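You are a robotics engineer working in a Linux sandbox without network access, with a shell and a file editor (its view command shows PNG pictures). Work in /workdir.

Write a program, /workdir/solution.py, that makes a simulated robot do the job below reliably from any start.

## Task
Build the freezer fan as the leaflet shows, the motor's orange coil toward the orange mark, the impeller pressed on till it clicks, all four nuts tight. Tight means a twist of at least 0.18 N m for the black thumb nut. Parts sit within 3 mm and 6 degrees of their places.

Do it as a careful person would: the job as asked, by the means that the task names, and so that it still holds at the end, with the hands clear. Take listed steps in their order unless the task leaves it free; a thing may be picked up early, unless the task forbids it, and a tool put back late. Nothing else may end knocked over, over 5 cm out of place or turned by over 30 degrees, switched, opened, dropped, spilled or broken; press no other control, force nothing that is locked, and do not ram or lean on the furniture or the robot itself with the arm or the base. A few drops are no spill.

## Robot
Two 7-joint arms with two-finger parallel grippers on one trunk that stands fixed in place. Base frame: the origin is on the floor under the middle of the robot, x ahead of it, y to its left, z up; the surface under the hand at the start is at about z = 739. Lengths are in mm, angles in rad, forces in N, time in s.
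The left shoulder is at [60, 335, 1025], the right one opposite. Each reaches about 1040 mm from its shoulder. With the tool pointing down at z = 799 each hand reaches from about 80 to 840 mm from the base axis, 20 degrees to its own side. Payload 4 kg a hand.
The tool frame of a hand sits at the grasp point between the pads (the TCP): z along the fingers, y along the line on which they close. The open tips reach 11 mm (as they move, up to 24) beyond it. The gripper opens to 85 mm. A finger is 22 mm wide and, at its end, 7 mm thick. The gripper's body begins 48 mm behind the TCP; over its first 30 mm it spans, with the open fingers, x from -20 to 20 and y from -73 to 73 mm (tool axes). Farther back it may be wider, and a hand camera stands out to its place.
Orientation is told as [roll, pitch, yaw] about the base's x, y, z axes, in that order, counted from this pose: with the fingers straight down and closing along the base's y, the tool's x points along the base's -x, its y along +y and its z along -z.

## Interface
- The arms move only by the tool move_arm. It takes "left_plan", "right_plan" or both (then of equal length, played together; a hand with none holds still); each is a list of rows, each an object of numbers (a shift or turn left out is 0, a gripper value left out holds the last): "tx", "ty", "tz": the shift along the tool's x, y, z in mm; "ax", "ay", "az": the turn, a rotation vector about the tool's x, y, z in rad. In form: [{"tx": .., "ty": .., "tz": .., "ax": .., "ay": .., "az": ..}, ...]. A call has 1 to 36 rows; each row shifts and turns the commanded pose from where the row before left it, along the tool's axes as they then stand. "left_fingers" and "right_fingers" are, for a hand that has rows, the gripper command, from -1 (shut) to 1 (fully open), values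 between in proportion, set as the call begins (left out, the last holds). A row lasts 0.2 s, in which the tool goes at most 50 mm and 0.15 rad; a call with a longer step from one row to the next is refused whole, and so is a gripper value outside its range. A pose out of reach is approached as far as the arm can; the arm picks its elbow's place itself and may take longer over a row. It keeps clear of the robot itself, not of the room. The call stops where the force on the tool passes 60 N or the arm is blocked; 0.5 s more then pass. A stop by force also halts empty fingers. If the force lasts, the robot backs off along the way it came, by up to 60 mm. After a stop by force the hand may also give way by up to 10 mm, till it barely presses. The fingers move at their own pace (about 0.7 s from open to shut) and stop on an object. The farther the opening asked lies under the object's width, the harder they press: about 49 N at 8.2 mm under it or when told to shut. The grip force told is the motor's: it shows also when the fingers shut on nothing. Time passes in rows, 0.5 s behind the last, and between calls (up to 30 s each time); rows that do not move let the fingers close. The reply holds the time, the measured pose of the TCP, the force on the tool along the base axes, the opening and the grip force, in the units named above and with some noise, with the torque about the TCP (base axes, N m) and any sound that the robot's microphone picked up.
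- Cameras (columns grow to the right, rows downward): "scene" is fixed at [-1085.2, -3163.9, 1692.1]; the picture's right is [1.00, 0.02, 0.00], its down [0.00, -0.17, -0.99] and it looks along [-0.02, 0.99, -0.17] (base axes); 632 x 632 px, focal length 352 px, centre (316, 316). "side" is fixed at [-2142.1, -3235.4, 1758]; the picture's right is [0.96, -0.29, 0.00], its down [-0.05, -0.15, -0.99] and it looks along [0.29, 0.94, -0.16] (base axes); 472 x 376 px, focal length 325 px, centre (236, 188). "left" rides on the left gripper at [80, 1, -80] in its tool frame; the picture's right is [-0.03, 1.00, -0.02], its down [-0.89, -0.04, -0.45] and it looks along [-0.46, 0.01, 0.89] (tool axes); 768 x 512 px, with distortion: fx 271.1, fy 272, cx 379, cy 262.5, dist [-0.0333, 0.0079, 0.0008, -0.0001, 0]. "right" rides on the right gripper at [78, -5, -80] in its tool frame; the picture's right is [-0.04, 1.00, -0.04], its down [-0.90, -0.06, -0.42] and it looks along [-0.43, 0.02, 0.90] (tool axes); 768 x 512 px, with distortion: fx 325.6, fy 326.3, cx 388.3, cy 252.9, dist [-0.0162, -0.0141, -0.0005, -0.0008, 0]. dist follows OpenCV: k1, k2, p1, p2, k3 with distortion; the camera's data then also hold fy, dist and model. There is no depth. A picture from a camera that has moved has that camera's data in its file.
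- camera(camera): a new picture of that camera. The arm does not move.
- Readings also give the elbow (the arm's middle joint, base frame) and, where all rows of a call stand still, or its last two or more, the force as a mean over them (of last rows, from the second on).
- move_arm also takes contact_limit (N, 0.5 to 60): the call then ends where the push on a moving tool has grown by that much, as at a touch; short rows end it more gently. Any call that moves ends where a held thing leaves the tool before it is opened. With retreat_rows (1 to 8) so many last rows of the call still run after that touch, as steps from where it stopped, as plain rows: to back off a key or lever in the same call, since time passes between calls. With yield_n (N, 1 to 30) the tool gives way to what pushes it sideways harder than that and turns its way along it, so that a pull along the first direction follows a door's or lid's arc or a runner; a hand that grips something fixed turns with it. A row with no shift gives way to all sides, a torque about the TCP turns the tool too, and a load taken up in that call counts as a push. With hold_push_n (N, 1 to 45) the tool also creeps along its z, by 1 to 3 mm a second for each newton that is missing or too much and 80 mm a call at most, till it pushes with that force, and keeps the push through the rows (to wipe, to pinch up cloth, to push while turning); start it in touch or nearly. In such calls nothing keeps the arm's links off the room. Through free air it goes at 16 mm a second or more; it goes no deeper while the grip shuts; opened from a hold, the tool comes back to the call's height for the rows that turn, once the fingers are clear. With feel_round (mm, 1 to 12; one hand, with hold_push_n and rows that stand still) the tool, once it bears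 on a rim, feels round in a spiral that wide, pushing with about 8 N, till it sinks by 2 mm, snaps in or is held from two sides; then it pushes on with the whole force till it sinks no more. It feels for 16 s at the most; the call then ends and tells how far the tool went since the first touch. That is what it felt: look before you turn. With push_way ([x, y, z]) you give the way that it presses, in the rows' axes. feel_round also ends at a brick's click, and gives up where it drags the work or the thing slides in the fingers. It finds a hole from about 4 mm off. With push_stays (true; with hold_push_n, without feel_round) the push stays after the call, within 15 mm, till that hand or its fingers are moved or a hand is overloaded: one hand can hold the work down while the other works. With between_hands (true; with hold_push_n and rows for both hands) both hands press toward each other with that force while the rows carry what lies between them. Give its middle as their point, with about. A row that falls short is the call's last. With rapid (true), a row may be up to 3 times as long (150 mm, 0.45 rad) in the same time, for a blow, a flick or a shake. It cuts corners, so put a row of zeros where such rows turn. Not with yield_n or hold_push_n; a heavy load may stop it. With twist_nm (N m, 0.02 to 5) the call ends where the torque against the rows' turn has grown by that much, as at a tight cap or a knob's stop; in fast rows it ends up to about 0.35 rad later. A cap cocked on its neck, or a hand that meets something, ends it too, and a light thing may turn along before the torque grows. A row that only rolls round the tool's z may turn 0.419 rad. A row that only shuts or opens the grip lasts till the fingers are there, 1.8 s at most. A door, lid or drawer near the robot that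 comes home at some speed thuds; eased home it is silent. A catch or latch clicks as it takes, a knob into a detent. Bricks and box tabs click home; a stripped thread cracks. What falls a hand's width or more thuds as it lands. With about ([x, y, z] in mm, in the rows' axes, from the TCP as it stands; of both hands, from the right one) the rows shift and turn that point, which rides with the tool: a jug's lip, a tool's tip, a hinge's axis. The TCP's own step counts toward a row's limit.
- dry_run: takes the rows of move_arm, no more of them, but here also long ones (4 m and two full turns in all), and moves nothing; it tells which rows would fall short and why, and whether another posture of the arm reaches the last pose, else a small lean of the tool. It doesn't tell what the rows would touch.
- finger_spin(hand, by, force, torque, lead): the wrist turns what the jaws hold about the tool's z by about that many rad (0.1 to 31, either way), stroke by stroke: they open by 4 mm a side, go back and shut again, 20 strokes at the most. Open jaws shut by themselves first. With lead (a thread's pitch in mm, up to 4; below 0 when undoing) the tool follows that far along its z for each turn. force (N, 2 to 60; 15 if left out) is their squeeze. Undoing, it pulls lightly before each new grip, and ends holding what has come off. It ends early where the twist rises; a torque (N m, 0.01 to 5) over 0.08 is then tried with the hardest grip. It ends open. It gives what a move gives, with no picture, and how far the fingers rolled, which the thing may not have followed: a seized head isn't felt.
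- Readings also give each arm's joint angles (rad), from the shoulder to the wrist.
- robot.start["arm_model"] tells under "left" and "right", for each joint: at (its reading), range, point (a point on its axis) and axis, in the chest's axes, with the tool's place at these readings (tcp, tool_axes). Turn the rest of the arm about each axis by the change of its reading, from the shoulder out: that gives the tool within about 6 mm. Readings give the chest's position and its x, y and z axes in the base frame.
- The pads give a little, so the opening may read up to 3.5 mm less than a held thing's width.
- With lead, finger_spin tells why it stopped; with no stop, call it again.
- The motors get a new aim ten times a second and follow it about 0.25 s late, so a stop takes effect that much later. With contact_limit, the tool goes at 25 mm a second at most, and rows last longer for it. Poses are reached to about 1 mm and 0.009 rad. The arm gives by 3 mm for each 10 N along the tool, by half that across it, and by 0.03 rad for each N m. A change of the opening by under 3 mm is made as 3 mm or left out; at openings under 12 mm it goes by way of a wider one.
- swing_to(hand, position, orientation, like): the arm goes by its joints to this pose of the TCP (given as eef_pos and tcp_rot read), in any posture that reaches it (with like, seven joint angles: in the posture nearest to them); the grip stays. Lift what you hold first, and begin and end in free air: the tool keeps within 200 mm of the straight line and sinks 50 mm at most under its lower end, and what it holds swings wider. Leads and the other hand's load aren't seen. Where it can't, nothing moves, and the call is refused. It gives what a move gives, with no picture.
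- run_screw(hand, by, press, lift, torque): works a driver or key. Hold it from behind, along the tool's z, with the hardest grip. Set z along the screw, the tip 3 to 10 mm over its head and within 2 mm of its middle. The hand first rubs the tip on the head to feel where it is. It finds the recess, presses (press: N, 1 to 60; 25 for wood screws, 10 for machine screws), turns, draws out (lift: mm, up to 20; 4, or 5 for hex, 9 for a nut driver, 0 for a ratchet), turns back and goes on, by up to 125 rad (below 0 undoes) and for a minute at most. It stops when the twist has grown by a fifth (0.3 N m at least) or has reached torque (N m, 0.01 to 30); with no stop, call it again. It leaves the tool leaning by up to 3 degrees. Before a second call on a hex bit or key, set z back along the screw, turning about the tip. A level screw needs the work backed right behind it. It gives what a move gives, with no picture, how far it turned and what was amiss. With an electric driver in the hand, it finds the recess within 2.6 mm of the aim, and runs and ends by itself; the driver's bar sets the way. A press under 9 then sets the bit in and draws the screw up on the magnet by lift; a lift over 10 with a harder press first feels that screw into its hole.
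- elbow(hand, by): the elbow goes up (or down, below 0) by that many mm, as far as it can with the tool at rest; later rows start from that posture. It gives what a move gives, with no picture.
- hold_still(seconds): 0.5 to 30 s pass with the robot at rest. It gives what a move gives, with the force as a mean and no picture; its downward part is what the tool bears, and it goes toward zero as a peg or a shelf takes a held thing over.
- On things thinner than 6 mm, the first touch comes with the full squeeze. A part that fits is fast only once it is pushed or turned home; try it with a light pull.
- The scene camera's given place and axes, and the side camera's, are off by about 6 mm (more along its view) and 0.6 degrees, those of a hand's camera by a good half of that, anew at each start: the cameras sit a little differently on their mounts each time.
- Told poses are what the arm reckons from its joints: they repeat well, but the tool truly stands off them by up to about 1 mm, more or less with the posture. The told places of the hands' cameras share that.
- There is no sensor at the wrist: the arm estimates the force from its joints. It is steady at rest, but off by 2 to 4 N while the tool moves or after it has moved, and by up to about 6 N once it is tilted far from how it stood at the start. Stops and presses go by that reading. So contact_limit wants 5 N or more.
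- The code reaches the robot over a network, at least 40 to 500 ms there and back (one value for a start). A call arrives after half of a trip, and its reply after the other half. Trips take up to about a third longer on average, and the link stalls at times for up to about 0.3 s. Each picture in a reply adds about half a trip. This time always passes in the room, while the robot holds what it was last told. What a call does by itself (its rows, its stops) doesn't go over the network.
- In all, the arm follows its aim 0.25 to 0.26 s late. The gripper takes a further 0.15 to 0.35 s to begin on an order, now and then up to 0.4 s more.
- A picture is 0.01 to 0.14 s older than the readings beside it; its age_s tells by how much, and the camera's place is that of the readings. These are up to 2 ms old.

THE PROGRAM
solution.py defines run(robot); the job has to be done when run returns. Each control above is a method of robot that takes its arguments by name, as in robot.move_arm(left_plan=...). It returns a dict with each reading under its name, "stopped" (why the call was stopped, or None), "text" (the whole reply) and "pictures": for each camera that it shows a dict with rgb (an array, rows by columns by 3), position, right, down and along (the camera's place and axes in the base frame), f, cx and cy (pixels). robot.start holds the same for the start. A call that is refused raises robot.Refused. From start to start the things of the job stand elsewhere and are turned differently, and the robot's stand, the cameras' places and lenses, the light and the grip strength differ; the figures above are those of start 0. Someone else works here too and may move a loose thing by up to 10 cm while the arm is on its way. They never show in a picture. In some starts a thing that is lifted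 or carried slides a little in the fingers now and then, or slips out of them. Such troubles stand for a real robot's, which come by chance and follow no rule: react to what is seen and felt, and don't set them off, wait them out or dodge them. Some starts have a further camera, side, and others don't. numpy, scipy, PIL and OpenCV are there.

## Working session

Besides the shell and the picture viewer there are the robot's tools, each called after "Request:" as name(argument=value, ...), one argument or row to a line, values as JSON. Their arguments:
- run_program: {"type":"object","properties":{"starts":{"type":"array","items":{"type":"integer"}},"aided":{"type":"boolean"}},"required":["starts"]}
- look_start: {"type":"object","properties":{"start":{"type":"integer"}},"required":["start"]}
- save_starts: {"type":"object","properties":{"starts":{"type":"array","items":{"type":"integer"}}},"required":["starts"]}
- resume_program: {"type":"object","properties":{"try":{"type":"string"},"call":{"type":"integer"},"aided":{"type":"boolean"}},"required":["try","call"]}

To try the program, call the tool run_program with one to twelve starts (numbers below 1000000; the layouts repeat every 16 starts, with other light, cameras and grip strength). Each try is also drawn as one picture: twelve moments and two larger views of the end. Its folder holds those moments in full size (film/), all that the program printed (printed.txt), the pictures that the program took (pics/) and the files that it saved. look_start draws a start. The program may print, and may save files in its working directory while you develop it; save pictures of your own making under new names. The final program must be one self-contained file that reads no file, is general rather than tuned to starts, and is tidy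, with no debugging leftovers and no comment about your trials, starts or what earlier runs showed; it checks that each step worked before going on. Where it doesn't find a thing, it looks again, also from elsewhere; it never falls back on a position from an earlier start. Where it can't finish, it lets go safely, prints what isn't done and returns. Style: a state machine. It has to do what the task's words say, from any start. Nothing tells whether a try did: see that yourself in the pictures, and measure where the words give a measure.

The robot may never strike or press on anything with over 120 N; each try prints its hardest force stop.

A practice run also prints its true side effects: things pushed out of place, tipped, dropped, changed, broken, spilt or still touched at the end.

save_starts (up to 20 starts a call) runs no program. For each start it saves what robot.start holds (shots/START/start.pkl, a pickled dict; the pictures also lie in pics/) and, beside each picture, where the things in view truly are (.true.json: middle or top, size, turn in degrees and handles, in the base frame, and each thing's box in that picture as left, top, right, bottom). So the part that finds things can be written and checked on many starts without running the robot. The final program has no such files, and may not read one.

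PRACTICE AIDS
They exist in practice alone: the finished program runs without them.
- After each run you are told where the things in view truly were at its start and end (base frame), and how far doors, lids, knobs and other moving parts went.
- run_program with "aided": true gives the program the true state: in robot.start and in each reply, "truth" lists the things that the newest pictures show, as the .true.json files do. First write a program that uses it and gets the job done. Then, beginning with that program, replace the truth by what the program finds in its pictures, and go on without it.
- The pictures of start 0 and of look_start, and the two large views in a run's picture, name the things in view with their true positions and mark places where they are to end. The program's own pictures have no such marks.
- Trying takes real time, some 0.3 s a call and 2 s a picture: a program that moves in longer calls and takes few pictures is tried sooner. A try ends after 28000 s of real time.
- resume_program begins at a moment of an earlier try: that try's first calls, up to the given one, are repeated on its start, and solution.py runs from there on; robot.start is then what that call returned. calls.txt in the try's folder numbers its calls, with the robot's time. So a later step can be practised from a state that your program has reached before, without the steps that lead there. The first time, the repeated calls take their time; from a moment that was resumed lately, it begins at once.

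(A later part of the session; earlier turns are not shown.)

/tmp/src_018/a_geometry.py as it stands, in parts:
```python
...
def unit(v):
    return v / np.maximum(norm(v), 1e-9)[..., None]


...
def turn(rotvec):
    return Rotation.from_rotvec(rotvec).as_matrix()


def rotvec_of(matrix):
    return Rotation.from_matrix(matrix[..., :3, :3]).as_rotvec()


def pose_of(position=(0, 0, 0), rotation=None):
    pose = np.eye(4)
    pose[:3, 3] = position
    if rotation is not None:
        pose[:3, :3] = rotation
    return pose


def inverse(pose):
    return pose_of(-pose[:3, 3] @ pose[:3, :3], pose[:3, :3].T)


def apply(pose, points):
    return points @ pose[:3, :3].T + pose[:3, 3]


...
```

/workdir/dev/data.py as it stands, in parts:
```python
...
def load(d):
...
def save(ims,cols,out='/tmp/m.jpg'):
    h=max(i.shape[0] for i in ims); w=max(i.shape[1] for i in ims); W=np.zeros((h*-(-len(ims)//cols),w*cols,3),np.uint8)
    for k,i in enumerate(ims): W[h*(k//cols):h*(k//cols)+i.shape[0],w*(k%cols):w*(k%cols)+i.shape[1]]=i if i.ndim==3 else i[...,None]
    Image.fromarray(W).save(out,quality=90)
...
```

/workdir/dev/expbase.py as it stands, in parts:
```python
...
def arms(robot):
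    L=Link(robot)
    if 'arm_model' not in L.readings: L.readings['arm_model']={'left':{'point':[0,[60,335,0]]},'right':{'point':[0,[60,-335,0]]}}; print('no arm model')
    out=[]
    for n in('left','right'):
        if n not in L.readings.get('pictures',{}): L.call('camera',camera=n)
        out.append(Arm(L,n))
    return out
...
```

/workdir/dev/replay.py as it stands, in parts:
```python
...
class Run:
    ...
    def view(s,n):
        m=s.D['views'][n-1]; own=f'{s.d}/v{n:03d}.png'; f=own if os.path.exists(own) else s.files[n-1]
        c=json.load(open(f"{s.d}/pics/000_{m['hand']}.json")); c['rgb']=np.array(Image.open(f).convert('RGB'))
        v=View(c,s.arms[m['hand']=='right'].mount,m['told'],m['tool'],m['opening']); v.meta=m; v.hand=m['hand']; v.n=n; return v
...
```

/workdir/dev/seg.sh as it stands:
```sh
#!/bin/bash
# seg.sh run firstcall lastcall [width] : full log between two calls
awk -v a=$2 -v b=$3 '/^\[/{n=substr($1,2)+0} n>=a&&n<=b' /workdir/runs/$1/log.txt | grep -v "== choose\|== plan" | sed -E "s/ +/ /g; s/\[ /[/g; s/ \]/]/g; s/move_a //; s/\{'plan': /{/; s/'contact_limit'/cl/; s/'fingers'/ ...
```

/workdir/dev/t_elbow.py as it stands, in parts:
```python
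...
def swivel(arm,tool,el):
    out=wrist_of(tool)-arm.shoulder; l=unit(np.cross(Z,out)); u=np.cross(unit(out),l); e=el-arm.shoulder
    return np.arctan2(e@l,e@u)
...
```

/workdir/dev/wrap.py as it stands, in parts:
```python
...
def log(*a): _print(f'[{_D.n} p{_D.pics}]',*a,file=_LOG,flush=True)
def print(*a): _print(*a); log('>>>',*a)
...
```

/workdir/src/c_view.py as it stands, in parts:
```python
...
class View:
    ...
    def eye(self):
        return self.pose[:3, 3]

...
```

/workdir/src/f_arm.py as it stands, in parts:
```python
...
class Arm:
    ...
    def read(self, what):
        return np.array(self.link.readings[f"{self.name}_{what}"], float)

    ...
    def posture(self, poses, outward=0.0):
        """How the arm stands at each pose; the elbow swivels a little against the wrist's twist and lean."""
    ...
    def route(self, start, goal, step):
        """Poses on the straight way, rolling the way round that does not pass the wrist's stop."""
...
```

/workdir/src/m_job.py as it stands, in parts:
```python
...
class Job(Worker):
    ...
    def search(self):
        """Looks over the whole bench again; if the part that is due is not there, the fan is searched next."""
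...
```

```bash
cd /workdir; cat > /tmp/t.py <<'E'
__name__='x'
exec(open('/workdir/dev/t_elbow.py').read())
R=Run('019_start260'); arm=R.arms[0]
for v in R.D['views'][:130]:
    if v['hand']!='left' or not(v['n']<22 or 36<v['n']<75): continue
    P=arm.posture(v['tool']); 
    print(v['n'],v['call'],v['tool'][:3,3].round(),f"sw {swivel(arm,v['tool'],v['elbow']):.2f} model {swivel(arm,v['tool'],P.elbow):.2f} tw {P.twist:.1f}",v['elbow'].round(),v['q'])
S=pickle.load(open(sorted(glob.glob('/workdir/shots/*/start.pkl'))[0],'rb'))
print(S['arm_model']['left'])
E
python /tmp/t.py; grep -h "leant" runs/019_start256/log.txt | head -1 | cut -c200-500;  dev/seg.sh 019_start256 161 165 230
```

```text
1 6 [ 422.  296. 1059.] sw 0.06 model -0.29 tw 0.9 [ 121.  345. 1441.] [-0.15  0.15 -0.29  1.66  0.05  1.34 -0.93]
2 8 [ 591.  386. 1061.] sw 0.22 model -0.15 tw -0.0 [ 277.  396. 1379.] [-0.27  0.58 -0.32  1.05  0.17  1.54 -0.1 ]
3 10 [ 623.  134. 1060.] sw 0.51 model 0.03 tw -1.2 [ 357.  295. 1321.] [ 0.14  0.8  -0.61  0.71  0.43  1.72  1.01]
4 12 [ 569.   47. 1060.] sw 0.12 model -0.38 tw 1.5 [ 304.  216. 1348.] [ 0.46  0.7  -0.13  0.81  0.08  1.64 -1.53]
5 14 [ 427.   91. 1060.] sw 0.03 model -0.48 tw 2.2 [ 173.  269. 1425.] [ 0.54  0.31 -0.05  1.44  0.02  1.39 -2.2 ]
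6 16 [ 394.  288. 1060.] sw -0.01 model -0.49 tw 2.3 [  91.  327. 1444.] [ 0.27  0.07  0.16  1.74 -0.01  1.33 -2.26]
13 32 [460. 429. 958.] sw -0.12 model -0.24 tw -0.1 [ 195.  312. 1423.] [0.17 0.33 0.34 1.81 0.13 1.   0.28]
14 34 [596. 416. 962.] sw -0.14 model -0.21 tw -0.2 [ 271.  312. 1388.] [0.11 0.52 0.27 1.47 0.04 1.01 0.36]
15 36 [720. 409. 956.] sw -0.14 model -0.17 tw -0.2 [ 309.  319. 1364.] [ 0.07  0.63  0.24  1.38 -0.07  0.7   0.43]
16 38 [781. 270. 965.] sw -0.13 model -0.12 tw -0.0 [ 403.  298. 1267.] [ 0.11  0.95  0.19  0.62 -0.23  1.36  0.1 ]
17 40 [605. 293. 964.] sw -0.12 model -0.15 tw -0.0 [ 304.  291. 1365.] [ 0.18  0.62  0.21  1.25 -0.12  1.27  0.12]
18 42 [444. 293. 964.] sw -0.05 model -0.15 tw -0.0 [ 173.  308. 1429.] [ 0.24  0.27  0.19  1.82 -0.06  1.05  0.09]
19 44 [450.  67. 964.] sw -0.03 model -0.20 tw 0.4 [ 211.  223. 1403.] [ 0.65  0.45  0.09  1.54 -0.04  1.15 -0.3 ]
20 46 [647.  66. 964.] sw -0.02 model -0.15 tw -0.0 [ 360.  196. 1287.] [ 0.44  0.9   0.06  0.72 -0.05  1.53  0.04]
21 48 [752.  80. 966.] sw -0.03 model -0.15 tw -0.0 [ 391.  209. 1254.] [ 0.36  0.99  0.07  0.54 -0.06  1.39  0.03]
37 83 [642. -97. 928.] sw 0.24 model 0.04 tw -1.5 [ 353.  140. 1260.] [ 0.59  0.98 -0.24  0.7   0.29  1.27  1.44]
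38 85 [667. -36. 919.] sw 0.56 model 0.44 tw -2.5 [ 415.  280. 1245.] [ 0.16  1.03 -0.62  0.82  0.13  1.17  2.3 ]
39 87 [653. -92. 930.] sw 0.06 model -0.13 tw -0.4 [ 344.  125. 1258.] [ 0.64  0.98 -0.03  0.67  0.1   1.28  0.36]
40 89 [657. -57. 926.] sw -0.18 model -0.34 tw 1.5 [ 339.  137. 1274.] [ 0.62  0.93  0.24  0.8  -0.3   1.24 -1.41]
44 106 [537. 131. 871.] sw 0.20 model -0.21 tw 0.4 [ 318.  276. 1353.] [ 0.23  0.68 -0.28  1.5   0.21  0.99 -0.54]
45 108 [527. 136. 871.] sw 0.46 model 0.07 tw -1.5 [ 312.  359. 1361.] [-0.09  0.66 -0.75  1.78  0.72  0.74  0.96]
46 110 [515. 127. 868.] sw -0.09 model -0.46 tw 2.0 [ 238.  222. 1390.] [ 0.57  0.52  0.2   1.84 -0.14  0.58 -1.82]
47 112 [562. 124. 808.] sw -0.12 model -0.44 tw 1.9 [ 329.  190. 1317.] [ 0.5   0.8   0.19  1.47 -0.18  0.89 -1.79]
48 117 [559. -43. 818.] sw 0.48 model 0.02 tw -1.1 [ 390.  192. 1247.] [ 0.41  1.02 -0.54  1.07  0.49  1.17  0.82]
49 119 [559. -47. 798.] sw 0.44 model -0.05 tw -1.0 [ 387.  151. 1220.] [ 0.52  1.09 -0.46  0.94  0.52  1.29  0.75]
50 122 [559. -46. 787.] sw 0.43 model -0.05 tw -0.9 [ 389.  150. 1216.] [ 0.52  1.11 -0.46  0.95  0.52  1.26  0.73]
51 124 [559. -47. 796.] sw 0.43 model -0.05 tw -0.9 [ 387.  151. 1221.] [ 0.52  1.09 -0.46  0.95  0.51  1.28  0.73]
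52 127 [559. -46. 787.] sw 0.43 model -0.05 tw -1.0 [ 389.  153. 1218.] [ 0.51  1.1  -0.46  0.97  0.52  1.25  0.74]
53 129 [559. -46. 796.] sw 0.44 model -0.05 tw -1.0 [ 387.  154. 1222.] [ 0.51  1.09 -0.46  0.96  0.51  1.26  0.74]
54 135 [584. -53. 895.] sw 0.48 model 0.02 tw -1.2 [ 380.  180. 1253.] [ 0.45  1.   -0.53  0.81  0.45  1.41  0.96]
55 137 [586.  14. 880.] sw 0.40 model 0.12 tw -0.4 [ 370.  319. 1309.] [ 0.06  0.84 -0.52  1.36 -0.06  0.84  0.1 ]
56 139 [578. -40. 910.] sw 0.26 model -0.15 tw -0.0 [ 353.  171. 1281.] [ 0.51  0.92 -0.28  0.88  0.23  1.37 -0.1 ]
57 141 [576. -30. 909.] sw 0.57 model 0.19 tw -2.0 [ 367.  270. 1307.] [ 0.21  0.85 -0.73  1.24  0.56  1.03  1.6 ]
58 143 [591. -38. 910.] sw -0.12 model -0.38 tw 2.3 [ 353.  152. 1269.] [ 0.56  0.95  0.17  0.81 -0.36  1.44 -2.21]
59 145 [574. -40. 910.] sw -0.18 model -0.50 tw 2.3 [ 311.  118. 1288.] [ 0.72  0.89  0.26  0.92 -0.21  1.35 -2.22]
60 147 [571. -76. 907.] sw 0.16 model -0.27 tw 0.1 [ 326.  101. 1256.] [ 0.73  0.99 -0.15  0.74  0.34  1.47 -0.11]
61 149 [609. -18. 905.] sw 0.23 model -0.09 tw 0.3 [ 387.  203. 1258.] [ 0.39  0.99 -0.23  0.77 -0.02  1.42 -0.38]
62 151 [559. -42. 804.] sw 0.40 model 0.01 tw -1.0 [ 384.  181. 1249.] [ 0.45  1.02 -0.44  1.09  0.42  1.12  0.81]
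63 156 [560. -44. 804.] sw 0.40 model 0.01 tw -1.0 [ 384.  180. 1247.] [ 0.45  1.02 -0.44  1.08  0.41  1.12  0.8 ]
64 158 [560. -45. 817.] sw 0.40 model 0.02 tw -1.1 [ 381.  181. 1252.] [ 0.45  1.01 -0.45  1.06  0.41  1.15  0.86]
65 160 [559. -46. 798.] sw 0.39 model 0.01 tw -1.1 [ 385.  177. 1244.] [ 0.46  1.03 -0.43  1.08  0.41  1.11  0.84]
66 166 [585. -53. 895.] sw 0.43 model 0.03 tw -1.2 [ 376.  177. 1256.] [ 0.47  0.99 -0.46  0.82  0.39  1.4   1.  ]
67 168 [586.  14. 880.] sw 0.33 model 0.12 tw -0.4 [ 363.  304. 1316.] [ 0.1   0.81 -0.42  1.36 -0.15  0.85  0.16]
68 170 [521. -25. 880.] sw -0.26 model -0.60 tw 2.4 [ 182.  119. 1368.] [ 1.07  0.61  0.48  1.77 -0.24  0.4  -1.76]
69 172 [577. 200. 867.] sw -0.25 model -0.38 tw 1.6 [ 310.  211. 1342.] [ 0.47  0.71  0.39  1.46 -0.29  1.02 -1.34]
70 174 [573. 203. 867.] sw -0.02 model -0.27 tw 0.1 [ 323.  227. 1337.] [ 0.39  0.73  0.06  1.4   0.19  1.09 -0.1 ]
71 176 [600. 216. 866.] sw 0.46 model 0.20 tw -2.3 [ 364.  369. 1313.] [-0.11  0.82 -0.6   1.36  0.49  1.11  2.01]
72 178 [575. 237. 819.] sw -0.36 model -0.47 tw 2.1 [ 329.  195. 1319.] [ 0.48  0.79  0.53  1.55 -0.46  0.93 -1.74]
73 183 [580. -48. 834.] sw -0.02 model -0.22 tw 0.5 [ 342.  123. 1258.] [ 0.65  0.98  0.05  0.96 -0.04  1.2  -0.45]
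74 185 [580. -48. 814.] sw -0.01 model -0.22 tw 0.5 [ 348.  120. 1249.] [ 0.65  1.01  0.05  0.97 -0.04  1.17 -0.44]
{'at': [0.05585, 0.34854, -0.61069, 1.43274, 0.19862, 1.42349, 2.47523], 'range': [[-3.05433, 3.05433], [-2.19911, 2.19911], [-3.05433, 3.05433], [0.03491, 2.53073], [-3.05433, 3.05433], [-2.04204, 2.04204], [-3.05433, 3.05433]], 'point': [[60.0, 330.0, -128.4], [60.3, 335.4, 0.0], [132.4, 337.7, 197.7], [200.4, 328.7, 396.7], [358.6, 196.1, 367.1], [440.7, 131.1, 351.5], [440.4, 130.9, 184.0]], 'axis': [[0.0, 0.0, -1.0], [0.0558, 0.9984, 0.0], [0.341, -0.0191, 0.9399], [0.5838, 0.7879, -0.1958], [0.7767, -0.6123, -0.1478], [0.619, 0.7854, -0.0008], [-0.0014, 0.0001, -1.0]], 'slides': [False, False, False, False, False, False, False], 'tcp': [440.2, 131.0, 42.0], 'tool_axes': [[-1.0, 0.0011, 0.0014], [0.0011, 1.0, 0.0001], [-0.0014, 0.0001, -1.0]]}
e hardest at 61 N (4.8s)
[162 p65] 385.0 l {31 f: 1.0} [468.4 132.0 851.4] [0.215 0.019 -1.33] F [-0.6 -0.1 -1.0] Mz -0.16 w 85.3 0.2 stops so far: 1 the hardest at 61 N
[163 p66] identify: motor [508.3 156.5 747.5] y-67.6 t0.0 moved 0.5 s=0.62 TRUTH d=[-0.1 0.4 -0.1] y-67.0 t0
[163 p66] plan_carry: right cost 0.68 seat True w48.4 load [-26.33 0. 16.36] lean [0.03 0.11] to [607.2 -136.7 750.4] y-140.0 t0.1
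[163 p66] == pick
[164 p66] 394.2 l {19} [290.3 314.5 1058.4] [-0.009 -0.003 3.052] F [0.7 -0.3 -0.2] Mz -0.18 w 85.3 0.1 the left upper arm leant on something up to 29 N | stops so far: 1 the hardest at 61 N
[165 p66] 398.0 l swing_ {'position': [290.0 315.0 1060.0] 'orientation': [0.0 0.0 3.05] 'like': [-0.14 -0.18 -0.17 1.97 -0.02 1.35 0.08]} [289.7 315.1 1060.6] [-0.004 0.005 3.051] F [0.7 0.1 -0.8] Mz 0.0 w 85.3 0.0 the left upper
```

```bash
cd /workdir; cat > /tmp/t.py <<'E'
__name__='x'
exec(open('/workdir/dev/t_elbow.py').read())
S=pickle.load(open(sorted(glob.glob('/workdir/shots/*/start.pkl'))[0],'rb')); M=S['arm_model']['left']; C=np.array(S['chest position'])
def fk(q):
    T=np.eye(4); P=[];A=[]
    for a,p,d in zip(np.array(M['axis']),np.array(M['point'])+C,q-M['at']):
        P.append(apply(T,p)); A.append(T[:3,:3]@a); T=T@pose_of(p,turn(unit(a)*d))@pose_of(-p)
    return np.array(P),np.array(A)
def sim(q,poses,W=np.ones(7)):
    E=[]
    for a,b in itertools.pairwise(poses):
        P,A=fk(q); J=np.vstack([np.cross(A,a[:3,3]-P).T,A.T])
        q=q+W*(np.linalg.pinv(J*W)@np.r_[b[:3,3]-a[:3,3],rotvec_of(b@inverse(a))])
    return q,fk(q)[0][3]
rows=[]
for d in ['019_start260','019_start257','019_start256']:
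    R=Run(d); arm=R.arms[0]; V=R.D['views']
    for a,b in itertools.pairwise(V):
        if a['hand']==b['hand']=='left' and b['call']-a['call']==2:
            q,e=sim(a['q'],[a['tool'],*arm.route(a['tool'],b['tool'],20)])
            off=swivel(arm,a['tool'],a['elbow'])-swivel(arm,a['tool'],arm.posture(a['tool']).elbow)
            h=arm.posture(b['tool'],off).elbow
            rows.append([b['elbow'][1]-a['elbow'][1],b['elbow'][1]-e[1],b['elbow'][1]-h[1],swivel(arm,b['tool'],b['elbow'])-swivel(arm,b['tool'],e),a['elbow'][1]-fk(a['q'])[0][3][1],a['q'][6],b['q'][6]])
rows=np.array(rows); print(len(rows)); print(np.percentile(rows,[0,2,10,50,90,98,100],axis=0))
print(rows[np.argsort(-np.abs(rows[:,1]))[:8]])
E
python /tmp/t.py
```

```text
263
[[-194.1   -31.29  -89.26   -0.14   -1.12   -2.47   -2.41]
 [-166.74  -13.19  -47.62   -0.04   -0.86   -2.33   -2.33]
 [-117.92   -5.86  -21.35   -0.02   -0.58   -2.     -2.09]
 [   1.8    -0.5     0.02    0.     -0.13   -0.1    -0.1 ]
 [ 123.64    3.21   12.95    0.03    0.3     1.39    1.39]
 [ 195.83    6.63   25.54    0.07    0.5     2.      1.95]
 [ 277.9    21.19   48.1     0.13    0.57    2.3     2.73]]
[[ 85.   -31.29 -27.51  -0.14  -0.43   1.11   2.73]
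 [146.1   21.19   2.88   0.09  -0.61  -2.04  -1.38]
 [140.   -16.74  -7.91   0.01  -0.86   1.44   2.3 ]
 [153.9  -14.36  -9.56   0.03  -0.45   1.38   2.23]
 [160.   -13.49  -6.15  -0.01  -0.33   0.15   0.76]
 [ 43.1  -13.43  -3.53  -0.08  -1.12  -1.66  -0.48]
 [-81.8  -13.33  23.27  -0.04  -0.35  -0.71  -0.75]
 [ 21.2  -12.74   7.57   0.02  -0.25   1.79   1.02]]
```

```bash
cd /workdir; grep -n "does not sit\|cushion does not" runs/019_start270/log.txt | cut -c1-60; n=$(grep "nut does not sit" runs/019_start270/log.txt | head -1 | sed -E 's/\[([0-9]+).*/\1/'); dev/seg.sh 019_start270 $((n-32)) $((n+1)) 200
```

```text
217:[177 p73] >>> insert: the cushion does not go on
773:[575 p212] >>> check: the nut does not sit in its place
[543 p201] 1128.7 r {4} [587.2 0.4 886.6] [0.003 0.003 -2.529] F [1.6 0.6 -0.2] Mz 0.07 w 25.5 90.6
[544 p202] track: True [595.4 -84.5 738.5] y-129.9 t0.1 s=0.62 TRUTH d=[0.3 -1.5 0.6] y-130.0 t0
[544 p202] in_hand: shift [-0.14 0.14 -0.05] turn [0. -0. 0.] s=0.62 TRUTH d=[0.2 -0.7 -0.] y162.0 t0
[544 p202] line_up: off [-0.51 -0.54 21.17]
[544 p202] == insert
[545 p202] 1130.5 r {2} [588.3 0.7 880.3] [-0.001 -0.004 -2.529] F [0.8 0.1 0.6] Mz 0.03 w 25.5 90.8
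[546 p202] 1133.0 r {10 cl: 7.0} [587.5 1.0 864.9] [0.002 -0.002 -2.529] F [1.4 0.6 6.6] Mz 0.12 w 25.5 90.6
[547 p202] 1135.4 r {5 f: -0.16} [587.5 1.0 864.9] [0.002 -0.002 -2.529] F [2.9 1.1 0.6] Mz 0.12 w 36.0 0.0
[547 p202] == check
[548 p202] 1136.4 r {2} [587.8 1.4 890.7] [-0.005 0.004 -2.529] F [2.6 0.0 -0.4] Mz 0.01 w 36.0 0.0
[549 p202] 1138.3 r {7 f: 1.0} [585.0 5.0 952.2] [-0.002 0.004 -2.578] F [1.3 0.0 -1.1] Mz -0.05 w 85.0 0.1
[551 p203] 1142.2 r {16 f: 1.0} [571.0 -5.2 950.3] [-0.22 -0.023 1.791] F [3.2 -1.4 1.2] Mz -0.02 w 85.0 0.0
[552 p204] track: True [595.6 -84.3 738.5] y-129.8 t0.1 s=0.57 TRUTH d=[0.5 -1.2 0.5] y-130.0 t0
[552 p204] seated: nut True off [-0. -0. -0.2] y-4.6 t0.1 s=0.51 TRUTH d=[0.8 -0.7 0.4] y163.0 t0
[552 p204] >>> nut fitted
[552 p204] == inspect
[553 p204] 1146.6 r {14 f: 1.0} [528.7 -419.4 824.6] [0.007 0.0 1.763] F [1.3 0.6 -0.3] Mz 0.05 w 85.0 0.1
[555 p205] 1150.5 r {16 f: 1.0} [512.2 -419.0 823.4] [0.209 -0.065 -2.824] F [1.9 0.7 -0.9] Mz -0.1 w 85.0 0.0
[557 p206] 1154.4 r {16 f: 1.0} [515.2 -452.8 822.1] [0.216 -0.04 -1.091] F [0.8 0.2 -0.5] Mz -0.01 w 85.0 0.0
[558 p207] identify: nut [527.1 -433.4 747.7] y-6.7 t0.0 moved 0.8 s=0.69 TRUTH d=[0.1 -0.4 -0.] y43.0 t0
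[558 p207] plan_carry: right cost 0.47 seat True w25.8 load [0. 0. 16.2] lean [0. 0.09] to [680.9 -76.5 839.5] y-69.8 t0.1
[558 p207] == pick
[559 p207] 1160.3 r {19 f: -0.16} [526.8 -433.8 797.7] [0.003 -0.002 3.023] F [1.3 0.7 1.7] Mz 0.14 w 36.0 0.0
[561 p208] 1161.4 r {2} [526.8 -433.8 798.0] [0.003 -0.002 3.023] F [1.2 0.7 1.6] Mz 0.13 w 35.7 0.1
[562 p208] 1164.0 r {10 cl: 7.0} [526.5 -433.1 772.3] [-0.005 -0.002 3.025] F [1.8 -0.2 0.4] Mz 0.19 w 35.7 0.1
[563 p208] 1166.3 r {5 f: -0.6} [526.5 -433.0 772.4] [-0.005 -0.002 3.025] F [1.9 -0.4 0.3] Mz 0.19 w 25.2 91.3
[563 p208] == bring
[564 p208] 1171.9 r {25} [678.8 -76.6 905.6] [-0.005 0.002 -2.789] F [1.2 -1.1 -0.7] Mz 0.06 w 25.2 83.0
[565 p209] track: True [594.9 -84. 738.3] y-129.9 t0.0 s=0.59 TRUTH d=[-0. -0.9 0.3] y-130.0 t0
[565 p209] in_hand: shift [4.73 -0.59 5.07] turn [-0.14 -9.46 -0.43] s=0.19 TRUTH d=[4.3 1.8 -42.8] y65.0 t1
[565 p209] line_up: off [3.1 2.12 36.66]
[566 p209] 1174.4 r {4} [672.5 -79.7 890.0] [-0.005 0.162 -2.794] F [1.5 0.1 0.6] Mz 0.0 w 25.2 82.8
[567 p210] track: True [595.2 -84. 738.5] y-129.8 t0.0 s=0.53 TRUTH d=[0.2 -1.1 0.5] y-130.0 t0
[567 p210] in_hand: shift [0.17 -0.17 0.03] turn [-0. -0.03 -0.02] s=0.17 TRUTH d=[10.4 4.1 -41.4] y65.0 t9
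[567 p210] line_up: off [-0.27 0.38 22.03]
[567 p210] == insert
[568 p210] 1176.4 r {2} [672.3 -79.5 882.6] [-0.005 0.161 -2.794] F [1.7 0.5 0.7] Mz 0.13 w 25.2 82.3
[569 p210] 1179.0 r {10 cl: 7.0} [672.8 -79.3 869.8] [-0.002 0.17 -2.803] F [0.9 -1.6 2.0] Mz 0.15 w 25.2 82.1 row 10: TOUCH
[570 p210] 1181.6 r {5 f: -0.16} [672.8 -79.4 869.6] [-0.002 0.168 -2.803] F [2.1 -0.2 -0.3] Mz 0.01 w 37.1 0.1
[570 p210] == check
[571 p210] 1182.6 r {2} [672.7 -79.7 890.6] [-0.002 0.17 -2.803] F [2.3 -0.6 -0.8] Mz 0.13 w 37.1 0.1
[572 p210] 1185.4 r {7 f: 1.0} [678.9 -72.1 951.1] [0.002 0.0 -2.74] F [1.9 0.2 -1.4] Mz 0.02 w 85.0 0.1
[574 p211] 1188.5 r {12 f: 1.0} [633.5 -90.0 939.4] [0.427 0.126 -1.527] F [1.5 0.6 0.5] Mz 0.11 w 85.0 0.1
[575 p212] track: True [595.1 -84.3 738.1] y-129.8 t0.1 s=0.61 TRUTH d=[0.2 -1.3 0.1] y-130.0 t0
[575 p212] seated: nut False off [0.2 -3.1 0.6] y0.8 t1.9 s=0.14 TRUTH d=[89.9 -76.6 0.9] y163.0 t0
[575 p212] >>> check: the nut does not sit in its place
[575 p212] == recover
[576 p212] 1192.1 r {7 f: 1.0} [590.2 -84.8 895.4] [0.0 0.003 -1.533] F [2.2 -0.2 2.6] Mz 0.03 w 85.0 0.1
```

```bash
cd /workdir; cat > /tmp/t.py <<'E'
exec(open('/workdir/dev/replay.py').read())
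R=Run('019_start270')
ims=[]
for n in (202,209,210,212):
    v=R.view(n); ims.append(np.array(Image.open(R.files[n-1]).convert('RGB')))
    print(n,v.meta['tool'][:3,3],[(t['centre'],t.get('tilt')) for t in v.meta['truth'] if 'nut' in t['name']])
save(ims,2)
E
python /tmp/t.py; cat src/j_scene.py
```

```text
202 [587.2   0.4 886.6] [([510.0, -91.0, 846.0], 0), ([603.0, -169.0, 846.0], 0), ([527.0, -433.0, 755.0], 0), ([587.0, 1.0, 868.0], 0)]
209 [678.8 -76.6 905.6] [([510.0, -91.0, 846.0], 0), ([679.0, -76.0, 926.0], 1), ([587.0, 2.0, 846.0], 0)]
210 [672.5 -79.7 890. ] [([510.0, -91.0, 846.0], 0), ([603.0, -169.0, 846.0], 0), ([670.0, -80.0, 910.0], 9), ([587.0, 2.0, 846.0], 0)]
212 [633.5 -90.  939.4] [([510.0, -91.0, 846.0], 0), ([603.0, -169.0, 846.0], 0), ([588.0, 2.0, 846.0], 0)]
# ------------------------------------------------------------------------------------------- scene

# A step names a seat in the plate's frame; `entry` is how far over the seat the part first meets what guides it,
# and `play` how far over or under the seat it may come to rest.
Step = namedtuple("Step", "kind at height entry play", defaults=[1.8])

CUSHION = Step("cushion", (0, 0), PLATE_TOP, 3.5)
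MOTOR = Step("motor", (0, 0), 10.9, 10.0)
RING = Step("drip ring", (0, 0), 48.6, 29.3)
IMPELLER = Step("impeller", (0, 0), 61.4, 16.5, 2.6)
SPACERS = [Step("spacer", tuple(at), PLATE_TOP, 107.2) for at in STUDS.tolist()]
SHROUD = Step("shroud", (0, 0), 56.9, 57.2)
GUARD = Step("guard", (0, 0), 93.7, 20.4)
NUTS = [Step("nut", tuple(at), 103.2, 10.9, 4.0) for at in STUDS.tolist()]
STEPS = [CUSHION, MOTOR, RING, IMPELLER, *SPACERS, SHROUD, GUARD, *NUTS]
KIT = (shroud_model, guard_model, impeller_model, motor_model, cushion_model, ring_model, nut_model, spacer_model)

GUARD_EYE_TOP = 96.6


def footprint(parts):
    mask = np.zeros(MAP.shape, np.uint8)
    for part in parts:
        mask[MAP.index(part.cloud)] = 1
    return cv2.dilate(mask, disc(2)) > 0


def room_in(mask):
    """For each cell, how far it is to the edge of the mask."""
    return MAP.cell * ndimage.distance_transform_edt(mask)


def marked_side(plate, views):
    """The plate, turned so that its orange mark lies where the model has it."""
    spots = np.array([(MARK[0] + x, MARK[1] + y, PLATE_TOP) for x in range(-18, 19, 3) for y in (-6, -3, 0, 3, 6)])
    poses, tints, oranges = plate.pose @ plate.model.turns, [view.tint("orange") for view in views], []
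    for pose in poses:
        points = apply(pose, spots * plate.model.scale)
        oranges.append(np.concatenate([sample(tint, view.project(points)[None])[0, view.shows(points)]
                                       for view, tint in zip(views, tints)]).mean())
    second, best = np.argsort(oranges)[-2:]
    if not oranges[best] > oranges[second] + 0.1:
        raise Setback("the orange mark was not seen")
    return Part(plate.model, poses[best])


class Scene:
    """What is known of the bench: the plate with the parts fitted so far, and the loose parts."""

    def __init__(self, bench, plate):
        self.bench, self.plate = bench, plate
        self.models = {model.name: model for model in (make().sized(plate.model.scale) for make in KIT)}
        self.fitted = {}  # for each step done, its part in the plate's frame
        self.fan = plate.model  # the plate and those parts as one model
        self.loose = []
        self.mistaken = []  # sightings that a closer look did not bear out

    @property
    def due(self):
        """The steps of which one comes next."""
        left = [step for step in STEPS if step not in self.fitted]
        return [step for step in left if step.kind == left[0].kind]

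    def missing(self, kind):
        return (sum(step.kind == kind and step not in self.fitted for step in STEPS)
                - sum(part.model.name == kind for part in self.loose))

    def placed(self, step):
        return self.fitted[step].moved(self.plate.pose)

    def others(self, but=None):
        """All parts but one, which is given as itself or by its step."""
        fitted = [self.placed(step) for step in self.fitted if step is not but]
        return [part for part in (self.plate, *fitted, *self.loose) if part is not but]

    def seat(self, step):
        """The part as it should sit; the ring and the impeller go where the motor's shaft really is."""
        spot = np.multiply((*step.at, step.height), self.plate.model.scale)
        if step in (RING, IMPELLER):
            spot[:2] = apply(self.fitted[MOTOR].pose, Z * SHAFT_TOP)[:2]
        return Part(self.models[step.kind], self.plate.pose @ pose_of(spot))

    def on_stud(self, step):
        """A nut as far down as it was last seen, and right on its stud's axis."""
        return Part(self.models[step.kind], at_height(self.seat(step).pose, self.placed(step).pose[2, 3]))

    def record(self, step, part):
        self.fitted[step] = part.moved(inverse(self.plate.pose))
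        self.fan = joined([Part(self.plate.model, pose_of()), *self.fitted.values()])

    def terrain(self, but=None, lowered=0.0):
        floor = cv2.dilate(self.bench.floor, disc(1)) - lowered
        return Terrain(floor, [self.bench.leaflet_cloud, *(part.cloud for part in self.others(but))])

    def overhead(self):
        """A terrain for travel: any loose part may stand anywhere, and the fan counts as a block."""
        tallest = max([self.models[step.kind].cloud[:, 2].max() for step in STEPS if step not in self.fitted], default=0)
        roof = apply(self.plate.pose, block(80, 80, STUD_TOP, STUD_TOP + 3).sized(self.plate.model.scale).cloud(4.0))
        return Terrain(np.full(MAP.shape, self.bench.level + BOARD + max(tallest, 30)), [self.bench.leaflet_cloud, roof])

    def floor(self):
        """A map of the levels that a loose part can lie on, the fan's own tops among them."""
        tops = self.bench.floor
        for part in (self.plate, *(self.placed(step) for step in (MOTOR, GUARD) if step in self.fitted)):
            np.maximum.at(tops, MAP.index(part.cloud), np.float32(part.cloud[:, 2]))
        return cv2.morphologyEx(cv2.morphologyEx(tops, cv2.MORPH_CLOSE, disc(3)), cv2.MORPH_OPEN, disc(5))

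    def track(self, views, hiding=()):
        """Brings the fan's place up to date, and tells whether the pictures show it there."""
        level = self.bench.level + views[0].mount.rise
        start = pose_of((*self.plate.pose[:2, 3], level), turn(Z * yaw_of(self.plate.pose)))
        others = [*self.loose, *hiding]
        fan = fit(Part(self.fan, start), views, SLID, others)
        score = support(fan, views, others)
        if score < SEEN + 0.1:
            fan, score = refit(Part(self.fan, start), views, others, SLID)
        if score > SEEN - 0.05:
            self.plate = Part(self.plate.model, fan.pose)
        return score > SEEN - 0.05

    def trace(self, views):
        """Finds the fan again after it has been moved some way."""
        across = np.arange(-120, 121, 3.0)
        shifts = list(itertools.product(across, across, [0]))
        guesses = [fit(best_match([Part(self.fan, self.plate.pose @ spun(yaw))], shifts, views), views, SLID)
                   for yaw in np.linspace(-0.76, 0.76, 39)]
        self.plate = Part(self.plate.model, max(guesses, key=lambda guess: support(guess, views)).pose)
        return self.track(views)

    def identify(self, part, views):
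        """What close views show of a part near where it was thought to be, on whichever face; or None."""
        others, floor = self.others(part), self.floor()
        spot = np.array([*part.middle[:2], floor[MAP.index(part.middle)]])
        guesses = [part, *(lay_near(part.model, rest, spot, views, floor) for rest in part.model.faces)]
        best, score = max((refit(guess, views, others) for guess in guesses), key=lambda pair: likelihood(pair[0], views, others))
        best = levelled(best, views, others)
        sunk = floor[MAP.index(best.middle)] + views[0].mount.rise - best.foot
        if 0 < sunk < 4.5 and best.upright:
            best = fit(best.moved(pose_of(Z * sunk)), views, GROUNDED, others, widest=1.5)
        return best if score > SEEN else None

    def sits(self, step, part):
        """Whether a part is on a step's seat."""
        offs = inverse(self.seat(step).pose) @ part.pose @ part.model.turns
        off = offs[norm(rotvec_of(offs)).argmin()]
        turned = tilt_of(off) if part.model.fold > 4 else norm(rotvec_of(off))
        return norm(off[:2, 3]) < 2.5 and abs(off[2, 3]) < step.play + 0.7 and turned < 0.09

    def seated(self, step, views):
        """The part that the views show on a step's seat, or None."""
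        guess, others = self.seat(step), self.others(step)
        if step is IMPELLER:
            guess = best_match([Part(guess.model, guess.pose @ spun(yaw)) for yaw in np.arange(0, TAU / 5, 0.02)], [(0, 0, 0)], views)
        part, score = refit(guess, views, others, RESTING)
        part = levelled(part, views, others)
        return part if score > SEEN - 0.04 and self.sits(step, part) else None

    def gap_under(self, step):
        """The gap between a nut and the guard, as it was last seen."""
        return self.fitted[step].pose[2, 3] - GUARD_EYE_TOP * self.plate.model.scale

    def measure_nut(self, step, views):
        """Records how a nut sits on its stud, and gives the gap under it."""
        down, others = self.seat(step._replace(height=GUARD_EYE_TOP)), self.others(step)
        fits = [fit(down.moved(pose_of(Z * gap)), views, LEVEL, others, widest=1.5) for gap in range(10)]
        self.record(step, max(fits, key=lambda nut: support(nut, views, others)))
        return self.gap_under(step)

    def take_stock(self, views, region):
        """Forgets the loose parts that are gone from a region, and looks there for all that are missing."""
        again = [self.seen_again(part, views) if region[MAP.index(part.middle)] else part for part in self.loose]
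        self.loose, floor = list(filter(None, again)), self.floor()
        for kind, model in self.models.items():
            if count := self.missing(kind):
                taken = footprint([*self.loose, *(part for part in self.mistaken if part.model is model)])
                self.loose += sightings(model, model.faces, views, floor, region & ~taken, self.others(), count)
        self.loose.sort(key=lambda part: part.upright)

    def seen_again(self, part, views):
        """The part where the views show it, near its old place; or None if it is gone."""
        near, others = best_views(views, part.middle), self.others(part)
        part = fit(part, near, RESTING, others)
        return part if not near or support(part, near, others) > SEEN - 0.1 else None

    def free_spots(self, part, count=3):
        """Level spots with room around them, where a part can be set down and either hand can take it up again."""
        cells, floor = MAP.points(0), self.bench.floor
        clear = hull(self.bench.boards) & self.bench.top & ~footprint(self.others(part))
        spare = room_in(clear & self.bench.boards) + room_in(clear & ~self.bench.boards) - part.model.radius
        cost = np.where(spare > 3, norm(cells[..., :2] - (480, 0)) / 100 - np.minimum(spare, 45) / 10, np.inf)
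        spots = []
        while len(spots) < count and np.isfinite(cost.min()):
            best = np.unravel_index(cost.argmin(), MAP.shape)
            spots.append(cells[best] + Z * floor[best])
            cost[norm(cells - cells[best]) < 110] = np.inf
        return spots
```

View /tmp/m.jpg

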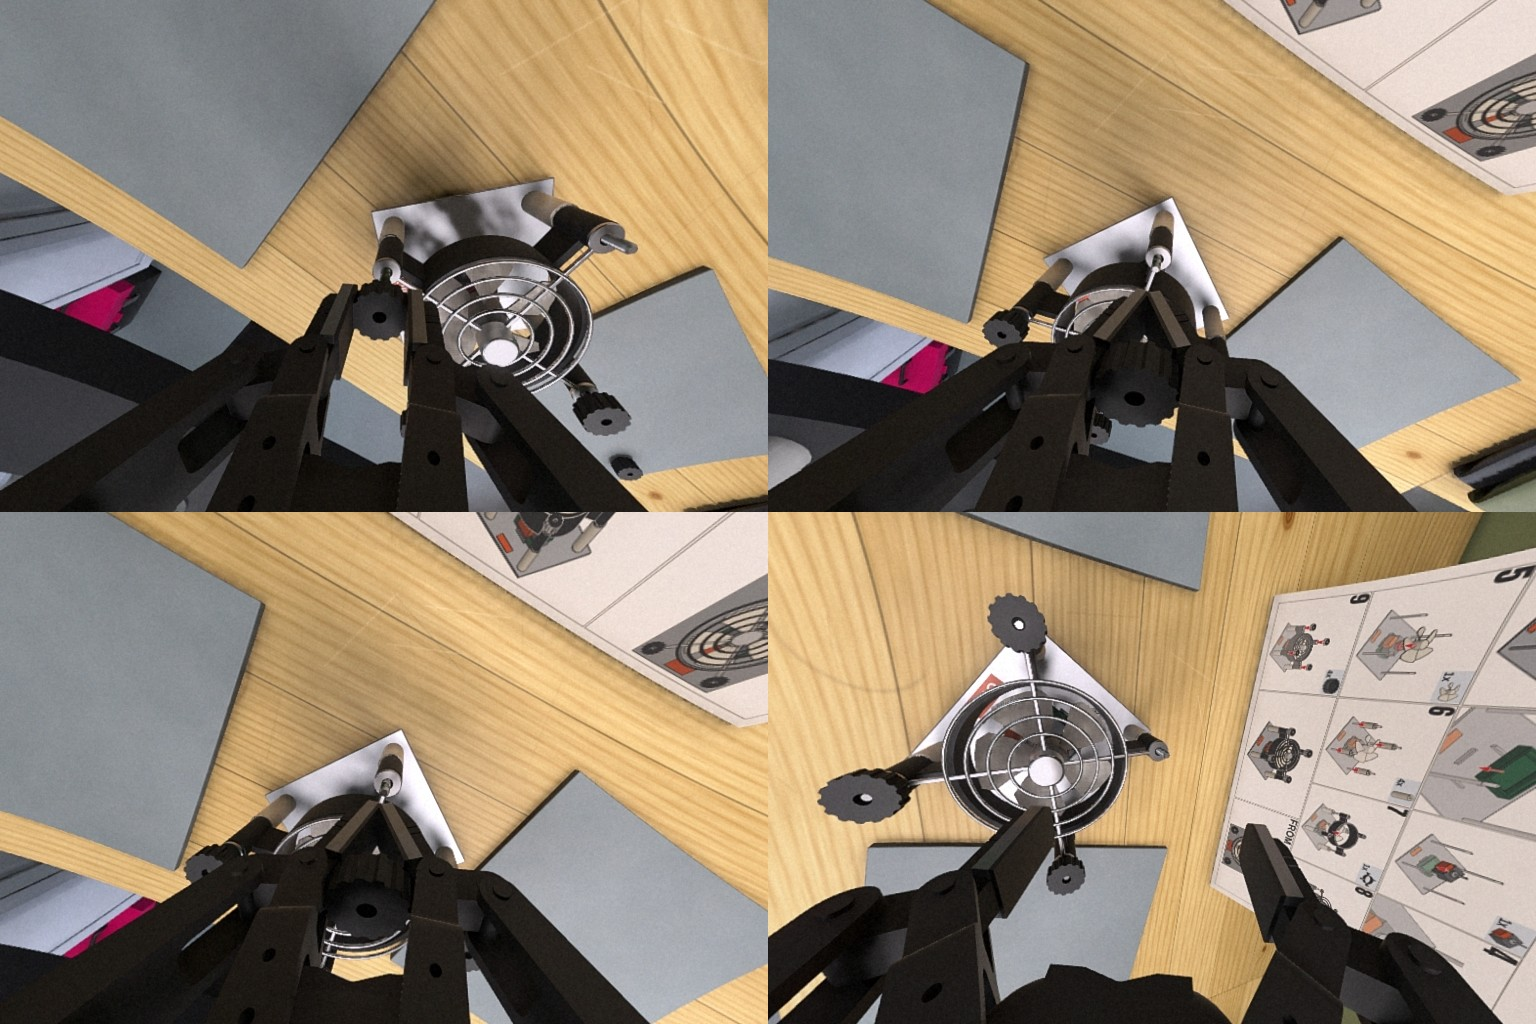

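```bash
cd /workdir; cat src/e4_find.py | sed -n '/^def in_hand/,/^def [a-h,j-z]/p'; cat > /tmp/t.py <<'E'
import glob,re,numpy as np,collections
S=collections.defaultdict(list)
for f in sorted(glob.glob('/workdir/runs/01[789]*/log.txt')):
    kind=None
    for l in open(f):
        if m:=re.search(r'identify: ([a-z ]+) \[',l): kind=m[1]
        if 'in_hand' in l and (m:=re.search(r's=([0-9.]+)',l)):
            S[kind].append((float(m[1]),f.split('/')[-2][-9:]+f.split('/')[-2][:3],re.sub(' +',' ',l.strip())))
for k,v in S.items():
    v.sort(); print(k,len(v),np.percentile([x[0] for x in v],[0,1,5,25,50,100]).round(2))
    for x in v[:5]:
        if x[0]<0.36: print('    ',x[1],x[2][:150])
E
python /tmp/t.py
```

```text
def in_hand(load, view, others):
    """The load, in the tool's frame, as the picture shows it between the pads: it may have slid or swung there."""
    pinch = view.tool @ pose_of(Z * (tip_reach(view.opening) - 5))

    def tried(x, z, swung, leeway):
        start = pinch @ nudge((x, 0, z, 0, swung, 0)) @ inverse(pinch) @ view.tool @ load.pose
        part = fit(Part(load.model, start), [view], leeway, others, pinch)
        sideways = norm((part.cloud - apply(view.tool, load.cloud))[:, :2]).mean()
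        return support(part, [view], others) - 0.015 * min(sideways, 5), part

    slips = itertools.product((-4, 0, 4), (-4, 0, 4, 8), (-0.15, 0, 0.15))
    score, kept = tried(0, 0, 0, HELD)
    rival, slipped = max((tried(*slip, SLIPPED) for slip in slips), key=lambda pair: pair[0])
    apart = norm(view.project(kept.outline(view.eye)[0]) - view.project(slipped.outline(view.eye)[0]))
    clearly = rival > score + 0.08 and apart[slipped.visible(view, others)].mean() > 2
    stirred = rival > score - 0.04 and norm(kept.middle - apply(view.tool, load.middle)) > 1.7
    return (slipped if clearly or stirred else kept).moved(inverse(view.tool))


def contrast(part, views, others=()):
cushion 161 [0.51 0.53 0.55 0.63 0.67 0.85]
motor 80 [0.5  0.53 0.55 0.62 0.67 0.82]
drip ring 71 [0.47 0.48 0.52 0.57 0.62 0.73]
impeller 79 [0.56 0.56 0.61 0.66 0.68 0.85]
spacer 419 [0.36 0.45 0.54 0.66 0.74 0.93]
shroud 96 [0.67 0.69 0.71 0.75 0.77 0.83]
guard 65 [0.57 0.58 0.59 0.64 0.67 0.74]
nut 341 [0.17 0.24 0.37 0.51 0.6  0.75]
     _start270019 [567 p210] in_hand: shift [ 0.17 -0.17 0.03] turn [-0. -0.03 -0.02] s=0.17 TRUTH d=[ 10.4 4.1 -41.4] y65.0 t9 (0.7s)
     _start270019 [565 p209] in_hand: shift [ 4.73 -0.59 5.07] turn [-0.14 -9.46 -0.43] s=0.19 TRUTH d=[ 4.3 1.8 -42.8] y65.0 t1 (0.7s)
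     _start262019 [457 p169] in_hand: shift [-0.05 -0.24 -0.02] turn [-0. -0.08 -0.02] s=0.22 TRUTH d=[-0. 0.1 1.5] y66.0 t0 (0.7s)
     _start182018 [459 p162] in_hand: shift [-1.18 -0.02 -0.52] turn [0. 0.07 0. ] s=0.23 TRUTH d=[-0.8 0.4 -1.1] y105.0 t1 (0.6s)
     _start262019 [459 p170] in_hand: shift [ 0.22 -0.04 0.04] turn [-0. -0. -0.01] s=0.26 TRUTH d=[0.9 0.2 1.6] y66.0 t0 (0.7s)
```

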